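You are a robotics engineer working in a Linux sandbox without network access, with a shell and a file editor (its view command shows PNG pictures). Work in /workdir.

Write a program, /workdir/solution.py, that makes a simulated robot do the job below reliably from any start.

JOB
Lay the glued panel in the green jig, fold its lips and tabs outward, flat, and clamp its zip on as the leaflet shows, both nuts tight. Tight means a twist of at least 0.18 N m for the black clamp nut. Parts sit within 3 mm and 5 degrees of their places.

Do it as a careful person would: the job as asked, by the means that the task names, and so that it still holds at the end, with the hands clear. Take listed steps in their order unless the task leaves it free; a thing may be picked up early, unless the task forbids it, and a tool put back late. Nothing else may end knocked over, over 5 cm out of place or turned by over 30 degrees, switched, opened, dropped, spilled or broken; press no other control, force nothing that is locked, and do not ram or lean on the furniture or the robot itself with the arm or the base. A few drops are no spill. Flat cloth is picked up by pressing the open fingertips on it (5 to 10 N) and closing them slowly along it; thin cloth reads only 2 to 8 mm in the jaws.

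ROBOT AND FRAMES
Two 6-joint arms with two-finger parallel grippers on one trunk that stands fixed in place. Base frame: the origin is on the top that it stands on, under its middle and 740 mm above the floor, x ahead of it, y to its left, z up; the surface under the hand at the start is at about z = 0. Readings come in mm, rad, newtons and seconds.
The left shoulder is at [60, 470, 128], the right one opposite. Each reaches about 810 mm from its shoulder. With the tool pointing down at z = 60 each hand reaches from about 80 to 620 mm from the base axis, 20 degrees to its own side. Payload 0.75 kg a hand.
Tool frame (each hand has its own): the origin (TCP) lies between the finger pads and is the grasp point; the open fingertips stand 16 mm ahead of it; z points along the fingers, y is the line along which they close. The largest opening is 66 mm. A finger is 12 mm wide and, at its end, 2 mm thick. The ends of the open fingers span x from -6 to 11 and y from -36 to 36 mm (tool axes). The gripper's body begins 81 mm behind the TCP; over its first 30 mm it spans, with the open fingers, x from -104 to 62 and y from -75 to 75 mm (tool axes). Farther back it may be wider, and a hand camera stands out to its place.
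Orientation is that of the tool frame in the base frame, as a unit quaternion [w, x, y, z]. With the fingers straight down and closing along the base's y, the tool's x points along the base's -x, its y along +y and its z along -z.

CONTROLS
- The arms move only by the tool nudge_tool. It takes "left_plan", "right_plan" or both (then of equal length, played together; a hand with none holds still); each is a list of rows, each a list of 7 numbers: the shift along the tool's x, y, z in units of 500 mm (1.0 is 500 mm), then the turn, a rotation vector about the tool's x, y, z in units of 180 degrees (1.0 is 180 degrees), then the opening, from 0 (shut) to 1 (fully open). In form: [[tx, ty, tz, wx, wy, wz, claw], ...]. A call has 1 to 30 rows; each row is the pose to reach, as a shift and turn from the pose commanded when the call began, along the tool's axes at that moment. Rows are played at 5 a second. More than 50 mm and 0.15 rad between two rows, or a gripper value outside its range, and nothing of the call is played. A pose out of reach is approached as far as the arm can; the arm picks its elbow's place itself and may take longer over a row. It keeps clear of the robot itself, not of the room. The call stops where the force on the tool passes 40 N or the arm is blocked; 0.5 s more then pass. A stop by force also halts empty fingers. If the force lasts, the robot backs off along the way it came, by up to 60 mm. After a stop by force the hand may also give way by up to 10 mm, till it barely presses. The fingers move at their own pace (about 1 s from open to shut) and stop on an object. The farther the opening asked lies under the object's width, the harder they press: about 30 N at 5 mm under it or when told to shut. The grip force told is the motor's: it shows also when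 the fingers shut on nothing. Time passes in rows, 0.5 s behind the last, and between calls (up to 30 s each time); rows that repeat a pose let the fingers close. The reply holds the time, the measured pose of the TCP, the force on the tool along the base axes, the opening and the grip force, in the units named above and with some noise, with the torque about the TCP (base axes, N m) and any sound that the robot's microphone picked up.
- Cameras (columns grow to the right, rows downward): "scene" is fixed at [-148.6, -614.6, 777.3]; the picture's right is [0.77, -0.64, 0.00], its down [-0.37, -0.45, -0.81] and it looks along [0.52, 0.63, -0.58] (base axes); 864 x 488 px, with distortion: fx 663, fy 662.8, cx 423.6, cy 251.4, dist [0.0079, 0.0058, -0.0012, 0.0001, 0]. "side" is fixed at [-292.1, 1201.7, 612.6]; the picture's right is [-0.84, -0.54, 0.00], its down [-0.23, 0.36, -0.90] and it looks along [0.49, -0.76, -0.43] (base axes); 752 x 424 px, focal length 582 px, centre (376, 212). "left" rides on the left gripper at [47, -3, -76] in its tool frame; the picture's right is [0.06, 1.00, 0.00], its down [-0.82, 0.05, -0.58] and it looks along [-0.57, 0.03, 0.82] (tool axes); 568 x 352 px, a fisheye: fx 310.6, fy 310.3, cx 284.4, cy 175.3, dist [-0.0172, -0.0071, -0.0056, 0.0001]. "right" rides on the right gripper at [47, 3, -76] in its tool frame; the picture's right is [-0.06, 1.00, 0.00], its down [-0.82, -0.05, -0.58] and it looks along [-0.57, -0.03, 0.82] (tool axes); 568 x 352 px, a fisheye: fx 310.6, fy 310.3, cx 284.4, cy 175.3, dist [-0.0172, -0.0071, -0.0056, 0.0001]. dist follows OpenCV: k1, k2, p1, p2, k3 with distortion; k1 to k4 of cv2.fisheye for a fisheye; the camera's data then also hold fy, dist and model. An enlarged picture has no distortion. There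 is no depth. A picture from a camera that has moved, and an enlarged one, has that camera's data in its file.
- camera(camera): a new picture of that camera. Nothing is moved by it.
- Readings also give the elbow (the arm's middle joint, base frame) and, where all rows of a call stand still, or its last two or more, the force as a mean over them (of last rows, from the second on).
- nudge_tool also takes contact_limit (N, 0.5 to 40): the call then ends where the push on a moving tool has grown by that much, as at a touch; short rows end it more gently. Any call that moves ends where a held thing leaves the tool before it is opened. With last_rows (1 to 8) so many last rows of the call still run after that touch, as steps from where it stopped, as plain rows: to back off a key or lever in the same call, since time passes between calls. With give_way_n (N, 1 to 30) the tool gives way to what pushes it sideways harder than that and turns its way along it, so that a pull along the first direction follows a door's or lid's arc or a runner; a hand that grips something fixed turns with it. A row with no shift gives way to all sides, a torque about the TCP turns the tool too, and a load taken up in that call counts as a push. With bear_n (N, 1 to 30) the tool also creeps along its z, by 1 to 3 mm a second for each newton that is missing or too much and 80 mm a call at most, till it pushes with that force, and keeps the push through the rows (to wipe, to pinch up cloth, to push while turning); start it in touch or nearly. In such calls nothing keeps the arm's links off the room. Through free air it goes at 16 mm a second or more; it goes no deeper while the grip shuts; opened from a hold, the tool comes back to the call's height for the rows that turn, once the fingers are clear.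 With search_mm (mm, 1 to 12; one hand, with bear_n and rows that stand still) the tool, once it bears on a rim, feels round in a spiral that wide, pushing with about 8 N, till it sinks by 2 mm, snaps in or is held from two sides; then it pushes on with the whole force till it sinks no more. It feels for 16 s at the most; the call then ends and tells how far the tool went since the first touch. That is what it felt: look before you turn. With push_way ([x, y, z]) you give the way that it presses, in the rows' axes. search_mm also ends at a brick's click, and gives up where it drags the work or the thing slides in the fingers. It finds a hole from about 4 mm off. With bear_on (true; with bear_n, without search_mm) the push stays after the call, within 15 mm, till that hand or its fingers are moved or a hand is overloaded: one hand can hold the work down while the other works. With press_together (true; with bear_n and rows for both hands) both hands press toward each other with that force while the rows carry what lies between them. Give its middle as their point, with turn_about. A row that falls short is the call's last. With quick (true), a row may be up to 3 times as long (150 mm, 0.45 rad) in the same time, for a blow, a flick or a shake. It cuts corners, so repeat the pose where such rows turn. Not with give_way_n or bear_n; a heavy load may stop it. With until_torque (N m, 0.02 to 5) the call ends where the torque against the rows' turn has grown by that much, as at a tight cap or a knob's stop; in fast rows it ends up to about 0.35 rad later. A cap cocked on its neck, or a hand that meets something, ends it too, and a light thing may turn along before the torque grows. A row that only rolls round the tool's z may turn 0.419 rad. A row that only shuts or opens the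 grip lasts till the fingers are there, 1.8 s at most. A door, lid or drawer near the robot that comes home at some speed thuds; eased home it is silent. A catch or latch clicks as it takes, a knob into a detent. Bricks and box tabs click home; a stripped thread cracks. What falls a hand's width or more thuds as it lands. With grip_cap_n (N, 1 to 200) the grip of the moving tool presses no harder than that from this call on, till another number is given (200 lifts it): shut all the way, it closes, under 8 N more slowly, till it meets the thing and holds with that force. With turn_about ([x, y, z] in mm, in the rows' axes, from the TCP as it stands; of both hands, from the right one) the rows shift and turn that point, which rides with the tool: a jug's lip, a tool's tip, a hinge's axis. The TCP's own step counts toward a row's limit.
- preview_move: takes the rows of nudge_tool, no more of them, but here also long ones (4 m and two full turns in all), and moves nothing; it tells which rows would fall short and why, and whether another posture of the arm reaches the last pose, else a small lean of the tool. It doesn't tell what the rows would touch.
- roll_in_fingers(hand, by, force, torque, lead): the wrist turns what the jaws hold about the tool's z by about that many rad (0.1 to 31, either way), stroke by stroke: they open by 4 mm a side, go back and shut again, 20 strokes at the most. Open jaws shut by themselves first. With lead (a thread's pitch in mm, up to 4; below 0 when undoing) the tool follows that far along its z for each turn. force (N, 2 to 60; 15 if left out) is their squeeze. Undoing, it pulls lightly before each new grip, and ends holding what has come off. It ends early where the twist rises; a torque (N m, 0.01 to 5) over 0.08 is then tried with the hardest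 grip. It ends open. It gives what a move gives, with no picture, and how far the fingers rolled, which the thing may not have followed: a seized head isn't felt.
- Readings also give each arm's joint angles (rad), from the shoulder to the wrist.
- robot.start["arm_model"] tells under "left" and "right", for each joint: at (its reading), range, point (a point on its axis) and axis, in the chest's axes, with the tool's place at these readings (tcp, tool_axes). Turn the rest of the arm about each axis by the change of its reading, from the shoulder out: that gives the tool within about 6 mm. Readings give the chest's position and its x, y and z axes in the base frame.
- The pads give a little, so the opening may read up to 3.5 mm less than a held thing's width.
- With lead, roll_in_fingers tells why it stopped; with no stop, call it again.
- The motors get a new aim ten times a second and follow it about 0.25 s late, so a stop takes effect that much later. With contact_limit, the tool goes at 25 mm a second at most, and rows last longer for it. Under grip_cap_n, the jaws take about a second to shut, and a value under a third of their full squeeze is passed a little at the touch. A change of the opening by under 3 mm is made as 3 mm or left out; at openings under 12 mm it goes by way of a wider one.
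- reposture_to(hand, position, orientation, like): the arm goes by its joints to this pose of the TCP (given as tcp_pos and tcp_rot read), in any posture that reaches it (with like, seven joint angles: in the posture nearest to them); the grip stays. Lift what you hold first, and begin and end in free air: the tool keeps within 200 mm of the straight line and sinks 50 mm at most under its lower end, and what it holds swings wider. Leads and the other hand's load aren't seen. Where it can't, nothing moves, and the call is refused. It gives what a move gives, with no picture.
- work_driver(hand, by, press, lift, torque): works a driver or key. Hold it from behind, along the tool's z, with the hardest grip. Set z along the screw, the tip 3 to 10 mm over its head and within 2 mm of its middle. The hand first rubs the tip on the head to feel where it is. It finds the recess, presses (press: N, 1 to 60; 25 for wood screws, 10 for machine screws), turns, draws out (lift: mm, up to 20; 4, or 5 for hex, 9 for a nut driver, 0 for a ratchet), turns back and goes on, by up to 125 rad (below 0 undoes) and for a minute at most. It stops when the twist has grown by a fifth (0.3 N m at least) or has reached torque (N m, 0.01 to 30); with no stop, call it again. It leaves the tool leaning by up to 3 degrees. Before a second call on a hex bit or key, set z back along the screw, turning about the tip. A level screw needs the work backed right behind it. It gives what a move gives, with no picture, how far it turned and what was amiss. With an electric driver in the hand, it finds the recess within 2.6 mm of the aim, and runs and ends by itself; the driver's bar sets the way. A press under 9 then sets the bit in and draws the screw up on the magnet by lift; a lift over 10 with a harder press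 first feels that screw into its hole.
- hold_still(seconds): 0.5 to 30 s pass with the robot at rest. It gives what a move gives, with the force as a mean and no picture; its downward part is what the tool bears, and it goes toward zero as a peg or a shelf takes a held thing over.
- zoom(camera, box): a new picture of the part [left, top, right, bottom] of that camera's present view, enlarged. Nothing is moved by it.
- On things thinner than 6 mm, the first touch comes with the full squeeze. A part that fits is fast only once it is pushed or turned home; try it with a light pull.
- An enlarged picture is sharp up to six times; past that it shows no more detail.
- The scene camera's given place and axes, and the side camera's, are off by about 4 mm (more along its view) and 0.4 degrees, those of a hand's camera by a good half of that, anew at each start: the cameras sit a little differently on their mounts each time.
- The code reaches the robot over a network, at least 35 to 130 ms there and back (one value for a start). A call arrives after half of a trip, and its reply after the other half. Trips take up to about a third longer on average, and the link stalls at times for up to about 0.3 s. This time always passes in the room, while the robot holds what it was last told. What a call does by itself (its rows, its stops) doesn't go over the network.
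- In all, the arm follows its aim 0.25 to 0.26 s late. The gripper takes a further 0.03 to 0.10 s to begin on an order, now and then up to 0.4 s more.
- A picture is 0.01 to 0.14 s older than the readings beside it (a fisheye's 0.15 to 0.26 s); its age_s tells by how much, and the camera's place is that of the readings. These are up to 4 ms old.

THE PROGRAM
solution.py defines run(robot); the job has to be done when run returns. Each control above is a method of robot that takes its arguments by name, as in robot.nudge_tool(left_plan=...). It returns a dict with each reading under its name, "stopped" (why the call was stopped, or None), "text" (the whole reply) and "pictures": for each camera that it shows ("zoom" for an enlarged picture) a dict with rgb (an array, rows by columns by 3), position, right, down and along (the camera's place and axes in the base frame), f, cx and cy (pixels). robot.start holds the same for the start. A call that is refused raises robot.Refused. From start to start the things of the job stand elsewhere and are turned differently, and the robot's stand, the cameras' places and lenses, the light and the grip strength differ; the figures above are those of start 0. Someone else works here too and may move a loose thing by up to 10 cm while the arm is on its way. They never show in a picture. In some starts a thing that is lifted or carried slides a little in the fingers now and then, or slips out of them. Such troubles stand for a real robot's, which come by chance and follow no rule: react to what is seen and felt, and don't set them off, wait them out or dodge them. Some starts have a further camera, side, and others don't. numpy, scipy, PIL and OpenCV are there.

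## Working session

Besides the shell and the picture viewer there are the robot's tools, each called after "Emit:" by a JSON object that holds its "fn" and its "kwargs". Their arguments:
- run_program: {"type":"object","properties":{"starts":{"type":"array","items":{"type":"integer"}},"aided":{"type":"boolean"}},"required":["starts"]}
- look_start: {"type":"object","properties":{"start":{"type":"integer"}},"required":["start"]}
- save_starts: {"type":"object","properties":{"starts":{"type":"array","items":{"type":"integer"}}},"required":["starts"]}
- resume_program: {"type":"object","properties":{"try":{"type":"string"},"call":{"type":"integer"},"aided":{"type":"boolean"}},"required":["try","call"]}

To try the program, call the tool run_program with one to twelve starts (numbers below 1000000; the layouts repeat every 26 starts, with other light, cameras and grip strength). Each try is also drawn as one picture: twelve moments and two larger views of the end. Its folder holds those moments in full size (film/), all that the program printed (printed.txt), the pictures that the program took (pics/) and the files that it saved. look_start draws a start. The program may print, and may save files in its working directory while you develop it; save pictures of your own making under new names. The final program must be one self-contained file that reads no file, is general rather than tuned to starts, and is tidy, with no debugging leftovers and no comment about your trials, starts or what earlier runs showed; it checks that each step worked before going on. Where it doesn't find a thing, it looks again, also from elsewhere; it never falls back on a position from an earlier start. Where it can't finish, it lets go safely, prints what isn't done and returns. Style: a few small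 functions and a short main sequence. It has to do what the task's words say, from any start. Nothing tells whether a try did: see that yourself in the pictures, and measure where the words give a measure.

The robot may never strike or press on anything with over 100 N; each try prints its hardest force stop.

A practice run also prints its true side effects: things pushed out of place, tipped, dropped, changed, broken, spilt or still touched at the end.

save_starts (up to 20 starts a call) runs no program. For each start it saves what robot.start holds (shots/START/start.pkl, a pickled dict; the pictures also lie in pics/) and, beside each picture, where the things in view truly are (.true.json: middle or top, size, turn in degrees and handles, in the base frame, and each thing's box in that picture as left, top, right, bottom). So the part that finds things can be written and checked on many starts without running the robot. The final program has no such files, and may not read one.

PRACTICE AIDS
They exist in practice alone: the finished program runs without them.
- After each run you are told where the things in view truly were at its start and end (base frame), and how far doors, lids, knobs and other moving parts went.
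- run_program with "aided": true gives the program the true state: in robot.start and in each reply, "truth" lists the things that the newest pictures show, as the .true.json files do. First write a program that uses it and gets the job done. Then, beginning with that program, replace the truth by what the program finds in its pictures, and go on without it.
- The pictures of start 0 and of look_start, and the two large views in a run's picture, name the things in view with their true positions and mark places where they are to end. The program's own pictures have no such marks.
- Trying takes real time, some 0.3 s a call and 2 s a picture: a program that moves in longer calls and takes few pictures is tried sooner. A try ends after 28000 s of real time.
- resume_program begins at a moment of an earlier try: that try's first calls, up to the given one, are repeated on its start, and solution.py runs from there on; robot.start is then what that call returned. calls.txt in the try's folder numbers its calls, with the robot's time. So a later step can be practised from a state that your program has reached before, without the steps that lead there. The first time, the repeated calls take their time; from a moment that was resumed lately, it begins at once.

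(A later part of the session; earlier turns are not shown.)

```bash
cd /workdir && cat src/c_vision.py
```

```text
# ---------------------------------------------------------------- pictures

class Picture:
    """One picture with its lens.  Camera axes: x right, y down, z along the view."""

    def __init__(self, data):
        self.lens = {k: v for k, v in data.items() if k != 'rgb'}
        self.told = pose(np.c_[data['right'], data['down'], data['along']], data['position'])
        self.rgb = cv2.GaussianBlur(np.asarray(data['rgb'], np.float32), (0, 0), .6)
        self.size = np.array(self.rgb.shape[1::-1])
        self.tones, self.maps = None, {}

    def project(self, points):
        lens, (x, y, z) = self.lens, np.moveaxis(points, -1, 0)
        k, r = lens.get('dist', np.zeros(5)), np.maximum(np.hypot(x, y), 1e-9)
        if lens.get('model') == 'fisheye':
            t = np.minimum(np.arctan2(r, z), 1.4)
            s = t * (1 + k[0] * t ** 2 + k[1] * t ** 4 + k[2] * t ** 6 + k[3] * t ** 8) / r
            a, b = x * s, y * s
        else:
            a, b = x / np.maximum(z, .2 * r), y / np.maximum(z, .2 * r)
            r2 = np.minimum(a * a + b * b, 1)
            s = 1 + k[0] * r2 + k[1] * r2 ** 2 + k[4] * r2 ** 3
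            a, b = (a * s + 2 * k[2] * a * b + k[3] * (r2 + 2 * a * a),
                    b * s + 2 * k[3] * a * b + k[2] * (r2 + 2 * b * b))
        return np.stack([lens['cx'] + lens['f'] * a, lens['cy'] + lens.get('fy', lens['f']) * b], -1)

    def rays(self, pixels):
        """Approximate directions of view."""
        a, b = np.moveaxis((pixels - (self.lens['cx'], self.lens['cy'])) / self.lens['f'], -1, 0)
        if self.lens.get('model') != 'fisheye':
            return np.stack([a, b, np.ones_like(a)], -1)
        r, k = np.maximum(np.hypot(a, b), 1e-9), self.lens['dist']
        t = r / (1 + k[0] * r ** 2 + k[1] * r ** 4 + k[2] * r ** 6)
        return np.stack([a * np.sin(t) / r, b * np.sin(t) / r, np.cos(t)], -1)

    @staticmethod
    def sample(image, pixels):
        pixels = pixels.astype(np.float32)
        return cv2.remap(image, pixels[..., 0], pixels[..., 1], cv2.INTER_LINEAR)

    def table_colour(self):
        """The commonest bright colour on the table's plane."""
        grid = np.mgrid[100:560:8, -350:520:8, 0:1].reshape(3, -1).T
        pixels = self.project(apply(inv(self.told), grid))
        colours = self.sample(self.rgb, pixels[None, ((pixels > 1) & (pixels < self.size - 2)).all(1)])[0] + 1
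        colours = colours[colours.mean(1) > .7 * np.percentile(colours.mean(1), 85)]
        hues = np.log(colours[:, [0, 2]] / colours[:, [1]])
        near = norm(hues[:, None] - hues[None, ::3], axis=2) < .03
        return np.median(colours[::3][near[near.sum(1).argmax()]], 0)

    def balance(self, table):
        scaled = (self.rgb + 6) / (table + 6).astype(np.float32)
        red, green, blue = np.moveaxis(np.log(scaled), -1, 0)
        self.tones = (np.log(scaled.mean(2)), red - green, blue - green)

    def colour(self, name):
        if name not in self.maps:
            self.maps[name] = COLOURS[name](*self.tones).astype(np.float32)
        return self.maps[name]

    def clear_of(self, solids, margin=1.5):
        """1 where none of the solids (pose in camera axes, hull planes) is in view."""
        grid = np.stack(np.meshgrid(np.arange(1.5, self.size[0], 4), np.arange(1.5, self.size[1], 4)), -1)
        rays, clear = self.rays(grid), np.ones(grid.shape[:2], np.float32)
        for T, planes in solids:
            rate = rays @ (T[:3, :3] @ planes[:, :3].T)
            reach = -(planes[:, :3] @ inv(T)[:3, 3] + planes[:, 3] - margin) / np.where(rate == 0, 1e-9, rate)
            clear[np.where(rate < 0, reach, 0).max(-1) < np.where(rate >= 0, reach, np.inf).min(-1)] = 0
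        return cv2.resize(cv2.erode(clear, None), tuple(self.size), interpolation=cv2.INTER_NEAREST)

    def find_edges(self, outline, pixels, normals, reach, clear):
        """Along each normal, the strongest edge with the outline's colour on its inner side only."""
        steps = np.arange(-np.ceil(reach.max()) - 3, np.ceil(reach.max()) + 3.1, .5)
        lines = pixels[:, None] + steps[:, None] * normals[:, None]
        along = (normals[:, ::-1] * (1, -1))[:, None]

        def profile(image):
            return sum(self.sample(image, lines + k * along) for k in (-1, 0, 1)) / 3

        rgb, free = profile(self.rgb), profile(clear) > .99
        colours = np.array([profile(self.colour(name)) for name in outline.colour.split()])
        slope = norm(rgb[:, 7:-5] - rgb[:, 5:-7], axis=2)
        contrast = (colours[..., 1:-11] - colours[..., 11:-1]).max(0)
        if outline.colour in SHADES:
            light = profile(self.tones[0]) * SHADES[outline.colour]
            contrast = np.maximum(contrast, colours[0, :, 1:-11] * ramp(light[:, 3:-9] - light[:, 9:-3], .08, .22))
        score = slope * np.clip(contrast - .3, 0, .5) * 2 * free[:, :-12] * free[:, 12:]
        if outline.beyond:
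            score *= profile(self.colour(outline.beyond))[:, 11:-1]
        steps = steps[6:-6]
        score *= (slope >= np.roll(slope, 1, 1)) & (slope >= np.roll(slope, -1, 1)) & (abs(steps) <= reach[:, None])
        score *= np.exp(-.5 * (steps / reach[:, None]) ** 2)
        i, j = np.arange(len(score)), score[:, 1:-1].argmax(1) + 1
        before, peak, after = slope[i, j - 1], slope[i, j], slope[i, j + 1]
        offsets = steps[j] + np.clip(.25 * (before - after) / (before - 2 * peak + after - 1e-6), -.25, .25)
        middle = len(steps) // 2
        return offsets, score[i, j] > 2.5, free[:, middle] & free[:, middle + 12]


# ---------------------------------------------------------------- what the robot believes

class Belief:
    """Joint covariance of the small errors of everything that is estimated; each part owns a block of it.

    The first entry is the swell: by how many pixels blur moves a thing's edges outward in the picture at hand."""

    def __init__(self):
        self.parts, self.cov = [], np.zeros((1, 1))

    def add(self, part, spread):
        start = len(self.cov)
        self.cov = np.pad(self.cov, (0, len(spread)))
        part.block = np.arange(start, len(self.cov))
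        self.parts.append(part)
        self.loosen(part.block, spread)

    def loosen(self, block, spread, keep=0.0):
        """Keep only a share of what is known about a block."""
        self.cov[block, :] *= keep
        self.cov[:, block] *= keep
        self.cov[block, block] += (1 - keep ** 2) * np.square(spread)

    def correct(self, step):
        for part in self.parts:
            part.correct(step[part.block])

    def gain(self, rates, noise):
        return self.cov @ rates.T @ inv(rates @ self.cov @ rates.T + np.diag(np.square(noise)))

    def observe(self, indices, values, noise):
        """Learn that some of the errors have these values, unless that is most unlikely."""
        if values @ np.linalg.solve(self.cov[np.ix_(indices, indices)] + np.diag(np.square(noise)), values) > 20:
            return False
        gain = self.gain(np.eye(len(self.cov))[indices], noise)
        self.cov = self.cov - gain @ self.cov[indices]
        self.correct(gain @ values)
        return True


class Thing:
    """A thing's pose: in the base frame, or in the tool frame of the hand that holds it."""

    def __init__(self, belief, model):
        self.belief, self.model, self.name = belief, model, model.name
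        self.local, self.holder, self.known = np.eye(4), None, False
        belief.add(self, np.zeros(6))

    @property
    def pose(self):
        return self.holder.tool() @ self.local if self.holder else self.local

    @property
    def solid(self):
        return self.pose, self.model.hull

    def put(self, local, spread, holder=None):
        """Spread: mm along its x, y, z, then degrees about them."""
        self.local, self.holder, self.known = local, holder, True
        self.belief.loosen(self.block, np.r_[spread[:3], rad(spread[3:])])

    def correct(self, step):
        self.local = self.local @ from_step(step)

    def reverse(self):
        """It lies the other way round."""
        self.local, signs = self.local @ turn('z', 180), np.ones(len(self.belief.cov))
        signs[self.block] = (-1, -1, 1, -1, -1, 1)
        self.belief.cov = self.belief.cov * np.outer(signs, signs)

    def doubt(self, spread):
        """It may have moved by about so much."""
        self.belief.cov[self.block, self.block] += np.square(np.r_[spread[:3], rad(spread[3:])])

    def rests_at(self, z):
        """Whether it seems to lie flat at this height; if so, take it that it does."""
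        step = to_step(inv(self.local) @ level(self.local, z))[2:5]
        return self.belief.observe(self.block[2:5], step, [.2, rad(.1), rad(.2)])


class Camera:
    """A fixed camera; its mounting error is estimated."""

    def __init__(self, robot, belief, name):
        self.robot, self.belief, self.name = robot, belief, name
        self.mount, self.table = np.eye(4), Picture(robot.start['pictures'][name]).table_colour()
        belief.add(self, self.first_spread())

    def first_spread(self):
        return np.r_[4, 4, 7, rad([.4, .4, .4])]

    def correct(self, step):
        self.mount = self.mount @ from_step(step)

    def take(self):
        picture = Picture(self.robot.camera(camera=self.name)['pictures'][self.name])
        picture.balance(self.table)
        return picture

    def eye(self, picture):
        return picture.told @ self.mount

    def blockers(self):
        return []

    def sensitivity(self, picture, thing):
        """How the errors move a thing in the camera's axes."""
        rates = np.zeros((6, len(self.belief.cov)))
        rates[:, self.block[:6]] = -np.eye(6)
        rates[:, thing.block] = adjoint(inv(self.eye(picture)) @ thing.pose)
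        return rates


def clear_view(camera, picture, solids):
    eye = inv(camera.eye(picture))
    return picture.clear_of([(eye @ T, planes) for T, planes in solids])


def match_edges(camera, picture, thing, clear, cov, widest):
    """The thing's edges as found in the picture: rates, offsets from the model (px), and which are found, in view, ends."""
    T, rates = inv(camera.eye(picture)) @ thing.pose, camera.sensitivity(picture, thing)
    matches = []
    for outline in thing.model.outlines:
        points = apply(T, outline.seen_from(inv(T)[:3, 3]))
        pixels = picture.project(points)
        slopes = np.stack([picture.project(points + .1 * e) - pixels for e in np.eye(3)], -1) / .1
        ways = np.einsum('nij,nj->ni', slopes, outline.ways @ T[:3, :3].T)
        normals = ways[:, ::-1] * (-1, 1) / (norm(ways, axis=1, keepdims=True) + 1e-9)
        inside = ((pixels > -widest) & (pixels < picture.size + widest)).all(1) & (points[:, 2] > 10)
        if inside.any():
            pull = np.einsum('ni,nij->nj', normals, slopes)[inside]
            rows = np.c_[pull, np.cross(points[inside], pull)] @ rates
            rows[:, 0] = 1
            reach = np.clip(3 * np.sqrt(abs(((rows @ cov) * rows).sum(1))) + .4 * widest, 2.5, widest)
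            edges = picture.find_edges(outline, pixels[inside], normals[inside], reach, clear)
            matches.append((rows, *edges, outline.ends[inside]))
    if not matches:
        return np.zeros((0, len(cov))), np.zeros(0), *np.zeros((3, 0), bool)
    return [np.concatenate(column) for column in zip(*matches)]


def fit(camera, picture, thing, covers=(), first_step=None, least=.45, widest=30):
    """Update the belief so that the thing's model lies on the picture's edges; undone unless it fits.

    The thing may be hidden by the fingers and by the covers."""
    belief = camera.belief
    belief.loosen([0], [.3])
    total = np.zeros(len(belief.cov)) if first_step is None else first_step.copy()
    belief.correct(total)
    clear = clear_view(camera, picture, list(covers) + camera.blockers() * (thing.model is not FINGERTIPS))
    for reach in [r for r in (30, 22, 16, 11, 8, 6, 4, 3, 2.5, 2.5) if r <= widest]:
        rows, offsets, found, shown, ends = match_edges(camera, picture, thing, clear, belief.cov, reach)
        offsets, step = offsets - total[0], np.zeros(len(total))
        for scale in (reach / 2, reach / 4, reach / 5):
            weights = found / (1 + ((offsets - rows @ step) / scale) ** 2) / max(reach / 3, 1) ** 2
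            system = np.eye(len(total)) + belief.cov @ (rows.T * weights) @ rows
            step = np.linalg.solve(system, belief.cov @ (rows.T * weights) @ (offsets + rows @ total)) - total
        belief.correct(step)
        total += step
    surprise = total @ np.linalg.solve(belief.cov + 1e-10 * np.eye(len(total)), total)
    hits = found & (abs(offsets - rows @ step) < 1)
    camera.report = f'{surprise:.1f} {hits.sum()}/{shown.sum()} e{hits[ends].sum()}/{shown[ends].sum()} s{total[0]:.2f}'  #DEV
    if surprise > 60 or hits.sum() < max(8, least * shown.sum()) or hits[ends].sum() < .3 * shown[ends].sum() - 1.5:
        belief.correct(-total)
        return False
    cov = np.linalg.solve(system, belief.cov)
    belief.cov = (cov + cov.T) / 2
    return True


def candidates(camera, picture, model, z, centre, radius, yaws, count=3):
    """Poses at height z, within a radius of a centre, at which the picture shows the model's colour and outline."""
    cell = 1.0 if model is NUT else 2.5
    half = int((abs(model.corners).max() * 1.3 + 14) / cell)
    span = np.arange(-int(radius / cell) - half, int(radius / cell) + half + 1) * cell
    xs, ys = np.meshgrid(centre[0] + span, centre[1] + span)
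    eye = inv(camera.eye(picture))
    pixels = picture.project(apply(eye, np.stack([xs, ys, np.full_like(xs, z + model.height * .6)], -1)))
    clear = picture.sample(clear_view(camera, picture, camera.blockers()), pixels)
    votes = (2 * picture.sample(picture.colour(model.colour), pixels) - 1) * clear
    best, best_yaw = np.full(xs.shape, -9.0), np.zeros(xs.shape)
    for yaw in yaws:
        body = np.zeros((2 * half + 1,) * 2, np.uint8)
        for outline, value in ((model.corners, 1), (model.hole, 0)):
            if outline is not None:
                corners = (apply(turn('z', yaw), lifted(outline, 0))[:, :2] / cell + half) * 16
                cv2.fillPoly(body, [corners.astype(np.int32)], value, shift=4)
        grown = cv2.dilate(body, cv2.getStructuringElement(cv2.MORPH_ELLIPSE, (2 * int(12 / cell) + 1,) * 2)) - body
        score = cv2.filter2D(votes, -1, body / body.sum() - grown / grown.sum(), borderType=cv2.BORDER_CONSTANT) / 2
        best_yaw[score > best] = yaw
        best = np.maximum(best, score)
    best[np.hypot(xs - centre[0], ys - centre[1]) > radius] = -9
    poses = []
    while len(poses) < count and best.max() > .25:
        k = np.unravel_index(best.argmax(), best.shape)
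        poses.append(shift(xs[k], ys[k], z) @ turn('z', best_yaw[k]))
        camera.scores = ([] if len(poses) == 1 else camera.scores) + [round(float(best[k]), 2)]  #DEV
        best[np.hypot(xs - xs[k], ys - ys[k]) < 26] = -9
    return poses


def step_to_see(camera, picture, thing, seen):
    """The likeliest correction of the belief that makes the thing appear at the pose where it is seen."""
    rates = (adjoint(inv(thing.pose) @ camera.eye(picture)) @ camera.sensitivity(picture, thing))[[0, 1, 5]]
    return camera.belief.gain(rates, [1, 1, rad(1)]) @ to_step(inv(thing.pose) @ seen)[[0, 1, 5]]


def look_up(camera, picture, image, points):
    """The image's values at a grid of points (base frame); not a number where they are hidden."""
    pixels = picture.project(apply(inv(camera.eye(picture)), points))
    values = picture.sample(image, pixels)
    values[picture.sample(clear_view(camera, picture, camera.blockers()), pixels) < .99] = np.nan
    return values
```

```bash
cd /workdir && cat src/d_arm.py
```

```text
# ---------------------------------------------------------------- arms

DOWN = turn('y', 180)
JOINTS = [0, 1, 3, 4, 5, 6]                           # the readings' third joint doesn't exist on these arms
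LOOSE = rad([.05, .08, .1, .1, .15, .1])              # part of the joints' error that changes with the posture
MAX_OPENING = 66.0
WRIST, ARM_LENGTH = 200.0, 606.0                      # from the wrist to the TCP, and from the shoulder to the wrist
SAFE_HEIGHT = 85.0                                    # fingertips at this height pass over all but the leaflet
LEAFLET_FOOT, LEAFLET_SLOPE = 180.0, .7               # it stands behind the jig, at this x or more, and leans back


class Arm(Camera):
    """An arm with its hand camera.  Poses are those of the true tool, with the joints' offsets taken into account."""

    def __init__(self, robot, belief, name, jig):
        super().__init__(robot, belief, name)
        self.jig, model = jig, robot.start['arm_model'][name]
        self.axes = np.array(model['axis'])[JOINTS]
        self.axes /= norm(self.axes, axis=1, keepdims=True)
        self.pivots = np.array(model['point'])[JOINTS] + robot.start['chest position']
        self.home = np.array(model['at'])[JOINTS]
        self.home_tool = pose(np.array(model['tool_axes']).T, np.add(model['tcp'], robot.start['chest position']))
        self.limits = np.array(model['range'])[JOINTS]
        self.offsets, self.loose = np.zeros(6), np.zeros(6)
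        self.bias = np.zeros(6)
        self.opening = MAX_OPENING
        self.read(robot.start)
        self.command, self.pictured = self.joints, self.joints
        self.on_tool = inv(self.forward(self.joints)[0]) @ Picture(robot.start['pictures'][name]).told
        self.tips = Thing(belief, FINGERTIPS)

    def first_spread(self):
        return np.r_[2, 2, 3, rad([.25] * 3), rad([1.5, 1.2, 1.2, 2.5, 2, 2.5]), LOOSE]

    def correct(self, step):
        super().correct(step[:6])
        self.offsets, self.loose = self.offsets + step[6:12], self.loose + step[12:]

    def forward(self, joints):
        """The tool's pose and each joint's twist in the base frame."""
        T, twists = np.eye(4), []
        for axis, pivot, angle in zip(self.axes, self.pivots, joints - self.home):
            way = T[:3, :3] @ axis
            twists.append(np.r_[np.cross(apply(T, pivot), way), way])
            T = T @ shift(*pivot) @ from_step(np.r_[0, 0, 0, axis * angle]) @ shift(*-pivot)
        return T @ self.home_tool, np.array(twists).T

    def inverse(self, target, joints):
        for _ in range(40):
            T, twists = self.forward(joints)
            step = np.linalg.solve(adjoint(inv(T)) @ twists, to_step(inv(T) @ target))
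            joints = joints + step * min(1, .3 / (abs(step).max() + 1e-12))
            if abs(step).max() < 1e-4:
                return joints
        return None

    def read(self, reply):
        """The joint angles are told coarsely; the tool's pose refines them."""
        w, x, y, z = reply[self.name + '_tcp_rot']
        told = pose(Rotation.from_quat([x, y, z, w]).as_matrix(), reply[self.name + '_tcp_pos'])
        joints = np.array(reply[self.name + '_joint angles'])[JOINTS]
        T, twists = self.forward(joints)
        weights = np.r_[[rad(.5)] * 3, [1] * 3]
        rows = weights[:, None] * (adjoint(inv(T)) @ twists)
        self.joints = joints + np.linalg.solve(rows.T @ rows + np.eye(6), rows.T @ (weights * to_step(inv(T) @ told)))
        self.width = reply[self.name + '_gripper_width']
        self.force = np.array(reply[self.name + '_contact_force'])  #DEV
        self.twist = reply[self.name + '_wrist_torque'][2]
        self.reply = reply

    def error(self):
        return self.offsets + self.loose

    def tool(self):
        return self.forward(self.joints + self.error())[0]

    def take(self):
        keep = np.exp(-norm(self.joints - self.pictured) / .3 - .05)
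        self.belief.loosen(self.block[12:], LOOSE, keep)
        self.loose, self.pictured = self.loose * keep, self.joints
        picture = super().take()
        if not self.tips.known and self.width > MAX_OPENING - .3:
            self.tips.put(np.eye(4), [.4, .15, .2, .2, .4, .2], self)
            self.tips.known = fit(self, picture, self.tips, least=.7)
            note('tips', self.name, self.report, self.tips.known, st(self.mount), st(self.tips.local))  #DEV
        return picture

    def eye(self, picture):
        return self.tool() @ self.on_tool @ self.mount

    def blockers(self):
        return [(self.tool() @ np.diag([1, s, 1, 1]) @ shift(y=self.width / 2), FINGER) for s in (1, -1)]

    def sensitivity(self, picture, thing):
        rates = super().sensitivity(picture, thing)
        if thing.holder is not self:
            twists = adjoint(inv(self.eye(picture))) @ self.forward(self.joints + self.error())[1]
            rates[:, self.block[6:]] = -np.c_[twists, twists]
        return rates

    def route(self, targets, pace):
        """Joint readings along straight lines through the targets, one for each row."""
        joints = self.joints + self.error()
        T, path = self.forward(joints)[0], []
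        for target in targets:
            step = to_step(inv(T) @ target)
            count = int(np.ceil(max(norm(step[:3]) / pace, norm(step[3:]) / min(.11, pace / 100), 1e-6)))
            for k in range(1, count + 1):
                joints = self.inverse(between(T, target, k / count), joints)
                if joints is None or not self.allows(joints - self.error()):
                    raise Failed(f"the {self.name} hand can't reach its place")
                path.append(joints - self.error())
            T = target
        return path

    def allows(self, joints, margin=.03):
        return (joints > self.limits[:, 0] + margin).all() and (joints < self.limits[:, 1] - margin).all()

    def azimuth(self, T):
        x, y, _ = apply(T, (0, 0, -WRIST)) - self.pivots[1]
        return np.degrees(np.arctan2(y, x))

    def reaches(self, T, bend=16.0):
        """Whether the tool gets to this pose in the usual posture, with the elbow bent by at least so many degrees."""
        if norm(apply(T, (0, 0, -WRIST)) - self.pivots[1]) > ARM_LENGTH * np.cos(rad(bend) / 2):
            return False
        joints = self.inverse(T, np.array([rad(self.azimuth(T)) * self.axes[0, 2], .2, 1.7, 0, 1.25, 0]))
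        return joints is not None and joints[4] > .3 and self.allows(joints - self.error(), .12)

    def raised(self, T):
        """The pose lifted to the safe height, and drawn toward the shoulder as far as the arm needs it."""
        behind = (inv(self.jig.pose) @ T)[0, 3] - LEAFLET_FOOT if self.jig.known else -np.inf
        height = np.clip(90 + behind / LEAFLET_SLOPE, SAFE_HEIGHT, 185)
        T = shift(z=max(0, height - apply(T, (0, 0, TIP_Z))[2])) @ T
        out = apply(T, (0, 0, -WRIST)) - self.pivots[1]
        spare = np.sqrt(max((ARM_LENGTH - 6) ** 2 - out[2] ** 2, 1)) - norm(out[:2])
        return shift(*out[:2] / norm(out[:2]) * min(spare, 0)) @ T

    def travel(self, target, opening=None, pace=40.0):
        """Go up, across and down, turning the way round that the wrist allows."""
        ends = [self.raised(self.tool()), self.raised(target)]
        first, last = [self.azimuth(T) + wrap(yaw_of(T @ DOWN) - self.azimuth(T)) for T in ends]
        unturned = turn('z', first - last) @ ends[1]
        count, way = int(abs(last - first) / 18) + 1, []
        for part in np.linspace(0, 1, count + 1):
            T = turn('z', part * (last - first)) @ between(ends[0], unturned, part)
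            T[:3, 3] = ends[0][:3, 3] + part * (ends[1][:3, 3] - ends[0][:3, 3])
            way.append(self.raised(T))
        self.move(*way, target, pace=pace, opening=opening)

    def friction(self, joints):
        """The command that holds these angles without strain, and how far each joint trails it either way."""
        reach = norm((self.forward(joints)[0][:3, 3] - self.pivots[0])[:2])
        return joints + self.bias - rad([0, .003 * reach - .6, 0, 0, 0, 0]), rad([.13, .5 + .0012 * reach, .42, .17, .22, .2])

    def send(self, commands, opening=None, **options):
        """Play rows of joint commands.  False if the call was stopped."""
        self.opening = self.opening if opening is None else opening
        claw = float(np.clip(self.opening / MAX_OPENING, 0, 1))
        aims = [self.forward(self.command)[0]]
        for command in commands:
            last, T = aims[-1], self.forward(command)[0]
            step = to_step(inv(last) @ T)
            count = int(max(norm(step[:3]) / 48, norm(step[3:]) / .145)) + 1
            aims += [between(last, T, k / count) for k in range(1, count + 1)]
        for k in range(0, len(aims) - 1, 30):
            rows = [to_step(inv(aims[k]) @ T) / (500, 500, 500, np.pi, np.pi, np.pi) for T in aims[k + 1:k + 31]]
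            self.read(self.robot.nudge_tool(**{self.name + '_plan': [[*row.tolist(), claw] for row in rows]}, **options))
            if self.reply['stopped']:
                self.command = self.joints
                return False
        self.command = commands[-1]
        return True

    def follow(self, path, opening=None, free=True, **options):
        """Go through joint readings, leading each joint by its friction.  In free air, learn from where it ends."""
        start, commands = self.joints, []
        lead = self.command - self.friction(start)[0]
        for last, joints in zip([start] + path, path):
            middle, play = self.friction(joints)
            lead = np.clip(lead + (joints - last) * play / rad(.04), -play, play)
            commands.append(middle + lead)
        done = self.send(commands + [commands[-1], commands[-1], middle] * free, opening, **options)
        if done and free:
            self.bias += (joints - self.joints) * (abs(lead) >= play) * (.8 if norm(joints - start) > .1 else .4)
        return done

    def move(self, *targets, pace=40.0, opening=None, free=True):
        if not self.follow(self.route(targets, pace), opening, free):
            raise Failed(f'the {self.name} hand was stopped: {self.reply["stopped"]}')

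    def touch(self, target):
        """Go to the target in short steps, or till the hand is held back; then it stops pushing."""
        start = self.tool()
        way, slack = (target - start)[:3, 3], rad(.7) * norm((start[:3, 3] - self.pivots[0])[:2])
        aim = done = 0
        while done < norm(way) - 1:
            aim += min(3.5, norm(way) - done)
            self.follow(self.route([between(start, target, aim / norm(way))], 2), free=False)
            before, done = done, (self.tool() - start)[:3, 3] @ way / norm(way)
            note('  touch', round(aim, 1), round(done, 1), self.force)  #DEV
            if self.reply['stopped'] or (aim - done > slack and done - before < 1.8):
                break
        self.send([self.friction(self.joints)[0]])

    def settle(self, target, within=.5, levers=(40, 40, 120), tries=6):
        """Bring the fingertips to the target.  Joints stick and jump, so small errors are left to the wrist."""
        weights = np.r_[1, 1, .4, levers]
        for _ in range(tries):
            T, twists = self.forward(self.joints + self.error())
            tip = inv(T @ shift(z=TIP_Z))
            miss, rates = to_step(tip @ target @ shift(z=TIP_Z)), adjoint(tip) @ twists
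            if norm(weights * miss) < within:
                break
            used = (abs(np.linalg.solve(rates, miss)) > rad(.2)) | (np.arange(6) > 2)
            step = np.zeros(6)
            step[used] = np.linalg.lstsq(weights[:, None] * rates[:, used], weights * miss, rcond=None)[0]
            step[abs(step) < rad(.05)] = 0
            if not step.any() or not self.follow([self.joints + step]):
                break

    def roll(self, angle, **options):
        """Turn the wrist alone, clockwise as seen from behind the tool.  False if the call was stopped."""
        count = int(abs(angle) / .4) + 1
        rows = [[0, 0, 0, 0, 0, float(angle * k / count / np.pi), self.opening / MAX_OPENING] for k in range(1, count + 1)]
        self.read(self.robot.nudge_tool(**{self.name + '_plan': rows}, **options))
        self.command = self.joints if self.reply['stopped'] else self.command - np.eye(6)[5] * angle
        return not self.reply['stopped']

    def grip(self, opening, rows=4, **options):
        self.send([self.command] * rows, opening, **options)

    def holds(self, width):
        return self.opening == 0 and abs(self.width - width + 1) < 3.5
```

```bash
cd /workdir && cat src/e_find.py
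```

```text
# ---------------------------------------------------------------- finding things

TABLE_MIDDLE, TABLE_RADIUS = (330, 150), 480
SEEN_SPREAD = [15, 15, 6, 3, 2, 5]


class Bench:
    """The cameras, the arms and the things, with all that is believed about them."""

    def __init__(self, robot):
        self.robot, self.belief = robot, Belief()
        self.scene = Camera(robot, self.belief, 'scene')
        self.jig, self.panel, self.zip, self.frame, self.pad, self.bar, *self.nuts = [
            Thing(self.belief, model) for model in (JIG, PANEL, ZIP, FRAME, PAD, BAR, NUT, NUT)]
        self.left, self.right = [Arm(robot, self.belief, name, self.jig) for name in ('left', 'right')]
        self.stack = []

    def park(self, arm):
        place = fingertips(shift(*arm.pivots[0][:2]), x=230, z=190)
        if norm(arm.tool()[:3, 3] - place[:3, 3]) > 40:
            arm.travel(place, MAX_OPENING)

    def use(self, arm):
        """The other arm gets out of the way."""
        self.park(self.left if arm is self.right else self.right)
        return arm

    def over_jig(self, point):
        return outside_jig(apply(inv(self.jig.pose), point)) < 0

    def fit_jig(self, arm, picture, thing=None, **options):
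        covers = [part.solid for part in self.stack + [thing] if part]
        seen = fit(arm, picture, self.jig, covers, **options)
        note('jig', arm.report)  #DEV
        return seen

    def fit_thing(self, camera, picture, thing, **options):
        """The black zip's ends can't be told from the shadows in the pockets."""
        shadows = [(self.jig.pose @ turn('z', yaw), POCKET.hull) for yaw in (0, 180) if thing.model is ZIP]
        return fit(camera, picture, thing, [] if thing.holder else shadows, **options)

    def arm_for(self, point):
        return self.use(self.left if point[1] > -25 or norm((point - self.left.pivots[0])[:2]) < 560 else self.right)


def outside_jig(point):
    """How far a point (in the jig's frame) lies outside the jig's outline."""
    return -cv2.pointPolygonTest(JIG.corners.astype(np.float32), (float(point[0]), float(point[1])), True)


def fingertips(T, x=0.0, y=0.0, z=0.0, yaw=0.0, lean=0.0):
    """The tool's pose with its fingertips at a point of T.  At yaw 0 the camera looks toward x, and the wrist leans so."""
    return T @ shift(x, y, z) @ turn('z', yaw) @ turn('y', lean) @ DOWN @ shift(-TIP_X, 0, -TIP_Z)


def go_to_view(arm, T, height, yaws):
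    """Look at the origin of T from above, leaning toward the shoulder where it is far."""
    way = np.degrees(np.arctan2(*(T[:3, 3] - arm.pivots[0])[1::-1]))
    for lean in range(0, 61, 10):
        for yaw in sorted(yaws, key=lambda yaw: abs(wrap(yaw_of(T) + yaw - way))):
            leaning = shift(*T[:3, 3]) @ turn('z', way) @ turn('y', -lean)
            view = fingertips(leaning, z=height, yaw=yaw_of(T) + yaw - way)
            if arm.reaches(view, 25):
                return arm.travel(arm.raised(view), MAX_OPENING)
    raise Failed('a thing lies too far away')


def lookouts(bench):
    """Cameras that show the table from one place after another."""
    for arm in (bench.right, bench.left):
        bench.park(arm)
    yield bench.scene
    for x, y in [(330, 130), (470, 360), (300, 470), (150, 290), (480, 540), (300, -130), (170, -90), (450, -170)]:
        arm = bench.arm_for(np.array([x, y, 0]))
        go_to_view(arm, shift(x, y), 210, [0])
        yield arm


def sightings(camera, picture, thing, z, centre, radius):
    """Poses at which the thing's outline may be in the picture, the best first."""
    model = thing.model
    yaws = {JIG: range(-45, 46, 5), PANEL: range(-180, 180, 6), NUT: [0]}.get(model, range(-90, 90, 5))
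    return candidates(camera, picture, model, z, centre, radius, yaws, 6 if model is NUT else 3)


def recognise(bench, camera, picture, thing, T, least=.5):
    """Fit the thing to the picture, beginning at the pose T."""
    if thing.model is NUT and any(n.known and n is not thing and norm((n.pose - T)[:2, 3]) < 24 for n in bench.nuts):
        return False
    spread = {JIG: [15, 15, .1, .02, .02, 4], NUT: [15, 15, 7, .1, .1, .1]}.get(thing.model, SEEN_SPREAD)
    thing.put(T, spread)
    thing.known = bench.fit_thing(camera, picture, thing, least=least + .15 * (thing.model is NUT),
                                  widest=8 if camera is bench.scene else 22)
    note('recognise', thing.name, camera.name, camera.report, thing.known, st(thing.local))  #DEV
    return thing.known


def slider_end(arm, picture, zip_):
    """1 or -1 for the end of the zip that has the slider, which is wider than the teeth; 0 if it can't be told."""
    widths = []
    for side in (1, -1):
        points = [[(x, side * y, 3) for x in np.arange(-11, 11.1, .5)] for y in range(73, 81)]
        across = look_up(arm, picture, picture.rgb, apply(zip_.pose, points)).mean(0)
        contrast = np.maximum(norm(across - np.median(across[np.r_[:6, -6:0]], 0), axis=1) - 2, 0)
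        widths.append(.5 * contrast.sum() / max(contrast.max(), 6))
    note('slider', widths)  #DEV
    return int(np.sign(widths[0] - widths[1])) if abs(widths[0] - widths[1]) > 1.8 else 0


def examine(bench, thing):
    """Measure the pose of a thing from close above the place where it is thought to be."""
    for _ in range(3):
        expected = level(thing.pose, thing.pose[2, 3])
        arm = bench.arm_for(expected[:3, 3])
        if thing.model is NUT:
            go_to_view(arm, expected, 110, range(0, 360, 30))
        else:
            go_to_view(arm, expected, 140, [0, 180])
        picture = arm.take()
        bench.fit_jig(arm, picture, thing, widest=11)
        guesses = [expected] * (thing.model is BAR) + sightings(arm, picture, thing, expected[2, 3], expected[:2, 3], 120)
        found = any(recognise(bench, arm, picture, thing, T) for T in guesses)
        show(arm, picture, [bench.jig, thing], 'examine_' + thing.name)  #DEV
        if not found:
            break
        moved = to_step(inv(expected) @ thing.pose)
        if norm(moved[:2]) < 25 and abs(wrap(np.degrees(moved[5]), 180)) < 25:
            if not bench.over_jig(thing.pose[:3, 3]):
                thing.rests_at(0 if thing.model is NUT or thing.pose[2, 3] < REST_TOP / 2 else REST_TOP)
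            if thing.model is not ZIP:
                return True
            end = slider_end(arm, picture, thing)
            if end < 0:
                thing.reverse()
            if end:
                return True
    thing.known = False
    return False


def look_aslant(bench, thing):
    """A second view of a thing in the jig, which tells how high its ends lie."""
    arm = bench.use(bench.left)
    arm.travel(fingertips(bench.jig.pose @ shift(0, 0, JIG_TOP) @ turn('y', -25), x=15, z=125), MAX_OPENING)
    picture = arm.take()
    bench.fit_jig(arm, picture, thing, widest=11)
    seen = bench.fit_thing(arm, picture, thing, widest=16)
    note('aslant', thing.name, arm.report, seen)  #DEV
    show(arm, picture, [bench.jig, thing], 'aslant_' + thing.name)  #DEV
    return seen


def locate(bench, thing):
    """Find a thing: where it was, else wherever a camera shows its like."""
    if thing.known and examine(bench, thing):
        return
    tried = []
    for camera in lookouts(bench):
        picture = camera.take()
        seen = sightings(camera, picture, thing, 0 if thing.model is NUT else REST_TOP, TABLE_MIDDLE, TABLE_RADIUS)
        for T in [thing.pose for T in seen if recognise(bench, camera, picture, thing, T)]:
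            if all(norm((T - other)[:2, 3]) > 60 for other in tried):
                tried.append(T)
                thing.put(T, SEEN_SPREAD)
                if examine(bench, thing):
                    return
    raise Failed(f'the {thing.name} was not found')


def calibrate(bench, arm, views):
    """Learn the arm's offsets from pictures of the jig."""
    jig, good = bench.jig, 0
    bench.use(arm)
    for x, y, height, yaw in views:
        go_to_view(arm, jig.pose @ shift(x, y), height, [yaw, yaw + 180])
        picture = arm.take()
        seen = candidates(arm, picture, JIG, 0, jig.pose[:2, 3], 40, yaw_of(jig.pose) + np.arange(-8, 9, 1.5), 1)
        steps = [step_to_see(arm, picture, jig, T) for T in seen if not good] + [None]
        good += any(bench.fit_jig(arm, picture, first_step=step) for step in steps)
        note('calibrate', arm.name, arm.report, good, st(jig.local), np.degrees(arm.offsets), st(arm.mount))  #DEV
        show(arm, picture, [jig], 'calibrate')  #DEV
    if good < 2:
        raise Failed(f"the {arm.name} hand's camera doesn't make out the jig")


def survey(bench):
    """Find the jig and calibrate both arms on it."""
    for camera in lookouts(bench):
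        picture = camera.take()
        if any(recognise(bench, camera, picture, bench.jig, T)
               for T in sightings(camera, picture, bench.jig, 0, TABLE_MIDDLE, TABLE_RADIUS)):
            break
    else:
        raise Failed('the jig was not found')
    calibrate(bench, bench.left, [(-110, 0, 210, 0), (-70, -10, 130, 45), (-80, 0, 110, -30), (-60, 70, 150, -90),
                                  (-20, -90, 90, -90)])
    calibrate(bench, bench.right, [(-60, -100, 200, 90), (-40, -120, 120, 45), (-20, -110, 100, 135), (0, -90, 90, -70)])
```

```bash
cd /workdir && cat src/f_job.py
```

```text
# ---------------------------------------------------------------- laying the parts in the jig

PANEL_TOP, BAR_TOP = JIG_TOP + 1.2, 40.0
SLIDE = [.3, 2, 2.5, 2.5, .7, .5]                     # how far a thing may slide in the fingers


class Handling:
    """How a part is taken and where it goes.  Heights are those of its underside, in the jig's frame."""

    def __init__(self, width, force, depth, seat, hover, floor, x=0.0, seat_x=0.0, spare=14.0):
        self.width, self.force, self.spare = width, force, spare       # between the fingers; room when they are open
        self.x, self.depth = x, depth                                  # where the fingertips go, in the part's frame
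        self.seat, self.hover = shift(seat_x, 0, seat), hover          # its place; the height that clears the guides
        self.floor = floor                                             # what the fingertips meet at its place


HANDLING = {
    PANEL: Handling(33.4, 6, 6, JIG_TOP, 35, JIG_TOP, x=52.5, seat_x=-WINDOW_X, spare=7.6),
    ZIP: Handling(30, 8, 6.5, 22.9, 36, PANEL_TOP),
    FRAME: Handling(34, 8, 5, 24, 32, PANEL_TOP),
    PAD: Handling(30, 12, 2, 26, 36, 26),
    BAR: Handling(32, 30, 5, 32, STUD_TOP + 4, 26),
    NUT: Handling(27, 20, -2, BAR_TOP, STUD_TOP + 4, BAR_TOP),
}


def seats(bench, thing):
    """The part's place in the jig's frame, either way round if it may be.  Frame and pad have to clear the slider."""
    seat = HANDLING[thing.model].seat
    if thing.model in (FRAME, PAD):
        zip_ = inv(bench.jig.pose) @ bench.zip.pose
        seat = level(shift(y=-zip_[1, 3]) @ zip_, seat[2, 3])
    return [seat] if thing.model in (PANEL, ZIP) else [seat, seat @ turn('z', 180)]


def seated(bench, thing):
    """Whether the part lies flat in its place."""
    def miss():
        return min((to_step(inv(bench.jig.pose @ seat) @ thing.pose) for seat in seats(bench, thing)),
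                   key=lambda step: abs(step[5]))

    if norm(miss()[:2]) > 15 or not look_aslant(bench, thing):
        return False
    x, y, z, pitch, roll, yaw = miss()
    note('seated?', thing.name, st(from_step(miss())), truth(bench.left, thing))  #DEV
    return abs(x) < 2.5 and abs(y) < (6 if thing.model is ZIP else 2.8) and z < 2.5 and abs(pitch) < rad(.55) and abs(yaw) < rad(2)


def tips_of(tool):
    """The height of the lowest corner of the fingertips."""
    return apply(tool, [(TIP_X + x, 0, TIP_Z) for x in (-4, 4)])[:, 2].min()


def grasp_at(model, y, yaw, lean):
    """The tool's pose in a part's frame, with the fingertips as deep as they are to go."""
    grasp = fingertips(np.eye(4), HANDLING[model].x, y, 0, yaw, lean)
    return shift(z=-HANDLING[model].depth - tips_of(grasp)) @ grasp


def choose_grasp(bench, thing, tried):
    """An arm and a grasp (the tool's pose in the thing's frame) that reach both the thing and its seat."""
    how = HANDLING[thing.model]
    offsets = [0, 15, -15] if thing.model is BAR else [0, 15, -15, 30, -30, 45, -45]
    options = [(abs(y) / 30 + (abs(lean) / 10) ** 1.3 + .3 * (yaw * y < 0) + .1 * (yaw > 0)
                + sum(abs(y - other) < 20 for other in tried), y, yaw, lean)
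               for y in offsets for yaw in (-90, 90) for lean in range(-40, 31, 5)]
    for bend in (30, 16):
        for _, y, yaw, lean in sorted(options):
            grasp = grasp_at(thing.model, y, yaw, lean)
            for arm in (bench.left, bench.right):
                for seat in seats(bench, thing):
                    poses = [shift(z=25) @ thing.pose, shift(z=how.hover + 10 - seat[2, 3]) @ bench.jig.pose @ seat]
                    if all(arm.reaches(T @ grasp, bend) for T in poses):
                        note('grasp', thing.name, arm.name, y, yaw, lean, bend)  #DEV
                        return bench.use(arm), grasp, seat
    raise Failed(f'no arm reaches both the {thing.name} and the jig')


def pick(bench, arm, thing, grasp, how):
    def above(height):
        return shift(z=height) @ thing.pose @ grasp

    arm.travel(above(34), how.width + how.spare)
    thing.doubt([1, 1, .1, .05, .05, .3])
    picture = arm.take()
    seen = bench.fit_thing(arm, picture, thing, widest=22)
    note('pregrasp', arm.report, st(thing.local))  #DEV
    show(arm, picture, [thing], 'pregrasp_' + thing.name)  #DEV
    if not seen:
        raise Failed(f'the {thing.name} is no longer where it was')
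    ready = how.depth + thing.model.height + 7
    arm.move(above(ready), pace=10)
    arm.settle(above(ready), within=.8)
    arm.touch(above(0))
    note('down', st(inv(above(0)) @ arm.tool()), arm.force, 'tips', tips_of(inv(thing.pose) @ arm.tool()))  #DEV
    if tips_of(inv(thing.pose) @ arm.tool()) > thing.model.height / 2 + 1.5:
        raise Failed(f"the fingers don't get down to the {thing.name}")
    arm.grip(0, 8, grip_cap_n=how.force)
    note('grip', arm.width, arm.reply[arm.name + '_grip_force'], truth(arm, thing))  #DEV
    if not arm.holds(how.width):
        raise Failed(f'the fingers missed the {thing.name}')
    miss = to_step(inv(thing.pose @ grasp) @ arm.tool())
    thing.put(inv(grasp @ from_step(miss * (1, 0, 1, 0, 1, 0))), [.8, 1, 1, .5, .7, .5], arm)
    arm.move(shift(z=20) @ arm.tool(), pace=5)
    note('lifted', arm.width, truth(arm, thing))  #DEV


def look_in_hand(bench, arm, thing, how):
    """Measure the held thing and the jig under it."""
    if not arm.holds(how.width):
        raise Failed(f'the {thing.name} has slipped out')
    thing.doubt(SLIDE)
    picture = arm.take()
    bench.fit_jig(arm, picture, thing, widest=8)
    seen = bench.fit_thing(arm, picture, thing, widest=22)
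    note('in hand', seen, arm.report, st(thing.local), 'in jig', st(inv(bench.jig.pose) @ thing.pose), truth(arm, thing))  #DEV
    show(arm, picture, [bench.jig, thing], 'inhand_' + thing.name)  #DEV


def line_up(bench, arm, thing, how, at):
    """Carry the held thing to just above its place; at(z) is the tool's pose that has it there at height z."""
    arm.travel(at(how.hover + 10), pace=30)
    look_in_hand(bench, arm, thing, how)
    arm.move(at(how.hover), pace=5)
    for _ in range(3):
        arm.settle(at(how.hover))
        aim = at(how.hover)
        look_in_hand(bench, arm, thing, how)
        if norm((aim - at(how.hover))[:2, 3]) < .7:
            break


def place(bench, arm, thing, seat, how):
    def at(z, y=0.0, tilt=0.0):
        return bench.jig.pose @ shift(0, y, z) @ turn('x', tilt) @ shift(z=-seat[2, 3]) @ seat @ inv(thing.local)

    line_up(bench, arm, thing, how, at)
    last = at(seat[2, 3])
    if thing.model in (ZIP, PAD):
        # One end dips into its pocket and is pushed up to the wall; then the other end has room.
        side = -np.sign((inv(bench.jig.pose) @ arm.tool())[1, 0])
        arm.move(at(how.hover, -4 * side), at(33, -4 * side, -3 * side), pace=3)
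        note('dipped', st(inv(bench.jig.pose) @ thing.pose), arm.force, truth(arm, thing))  #DEV
        arm.move(at(33, 2.5 * side, -3 * side), pace=2, free=False)
        note('pushed', st(inv(bench.jig.pose) @ thing.pose), arm.force, truth(arm, thing))  #DEV
        last = at(seat[2, 3] + 2, 2 * side, -1.5 * side)
    arm.touch(shift(z=max(0, how.floor - tips_of(last)) - 1) @ last)
    note('lowered', st(inv(bench.jig.pose) @ thing.pose), arm.force, truth(arm, thing))  #DEV
    arm.grip(how.width + 6, 5)
    note('released', truth(arm, thing))  #DEV
    thing.put(bench.jig.pose @ seat, SEEN_SPREAD)
    arm.move(shift(z=25) @ arm.tool(), pace=8)


def put_back(arm, thing, origin):
    """Put down what is still in the hand where it came from, and go up."""
    if thing.holder and arm.holds(HANDLING[thing.model].width):
        with suppress(Failed):
            arm.travel(shift(z=15) @ origin, pace=30)
        arm.touch(shift(z=(origin - arm.tool())[2, 3]) @ arm.tool())
    if thing.holder:
        thing.put(level(thing.pose, 0 if thing.model is NUT else REST_TOP), SEEN_SPREAD)
    arm.grip(max(arm.width + 6, arm.opening), 5)
    arm.move(arm.raised(arm.tool()), pace=10)


def carry(bench, arm, thing, grasp, deliver):
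    """One attempt to pick a thing up and deliver it.  False if the fingers didn't get hold of it."""
    origin, held = thing.pose @ grasp, False
    try:
        pick(bench, arm, thing, grasp, HANDLING[thing.model])
        held = True
        deliver()
    except Failed as trouble:
        print('Trying again:', trouble)
        note('trouble', trouble, arm.width, truth(arm, thing))  #DEV
        put_back(arm, thing, origin)
    return held


def lay(bench, thing):
    """Bring a part to its seat in the jig, and see that it lies there."""
    how, tried = HANDLING[thing.model], []
    locate(bench, thing)
    for _ in range(12):
        arm, grasp, seat = choose_grasp(bench, thing, tried)
        tried = [] if carry(bench, arm, thing, grasp, lambda: place(bench, arm, thing, seat, how)) else tried + [grasp[1, 3]]
        locate(bench, thing)
        if seated(bench, thing):
            bench.stack.append(thing)
            return
    raise Failed(f"the {thing.name} can't be brought to its place")


# ---------------------------------------------------------------- folding

def fold_lips(arm, window):
    """Shut fingers go into the window and open, sweeping both lips outward; then they press them down."""
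    arm.travel(fingertips(window, z=14, yaw=-90), 0)
    arm.settle(fingertips(window, z=14, yaw=-90), within=.8)
    arm.move(fingertips(window, z=3.5, yaw=-90), pace=3)
    arm.grip(18)
    arm.move(fingertips(window, z=-1, yaw=-90), pace=2)
    note('lips', arm.force, lips(arm.robot))  #DEV
    arm.move(fingertips(window, z=14, yaw=-90), pace=5)


def fold_tab(arm, window, side):
    """Shut fingers sweep the tab outward from within the window, and press it down."""
    def at(y, z):
        return fingertips(window, 0, side * y, z, -90)

    arm.move(at(72, 14), pace=25, opening=0)
    arm.move(at(72, 3.5), pace=3)
    arm.move(at(88, 3.5), pace=3)
    arm.move(at(88, -1), pace=2)
    note('tab', arm.force, lips(arm.robot))  #DEV
    arm.move(at(88, 14), pace=5)


def fold(bench):
    arm = bench.use(bench.left)
    window = level(bench.panel.pose @ shift(WINDOW_X), JIG_TOP)
    fold_lips(arm, window)
    for side in (1, -1):
        fold_tab(arm, window, side)
```

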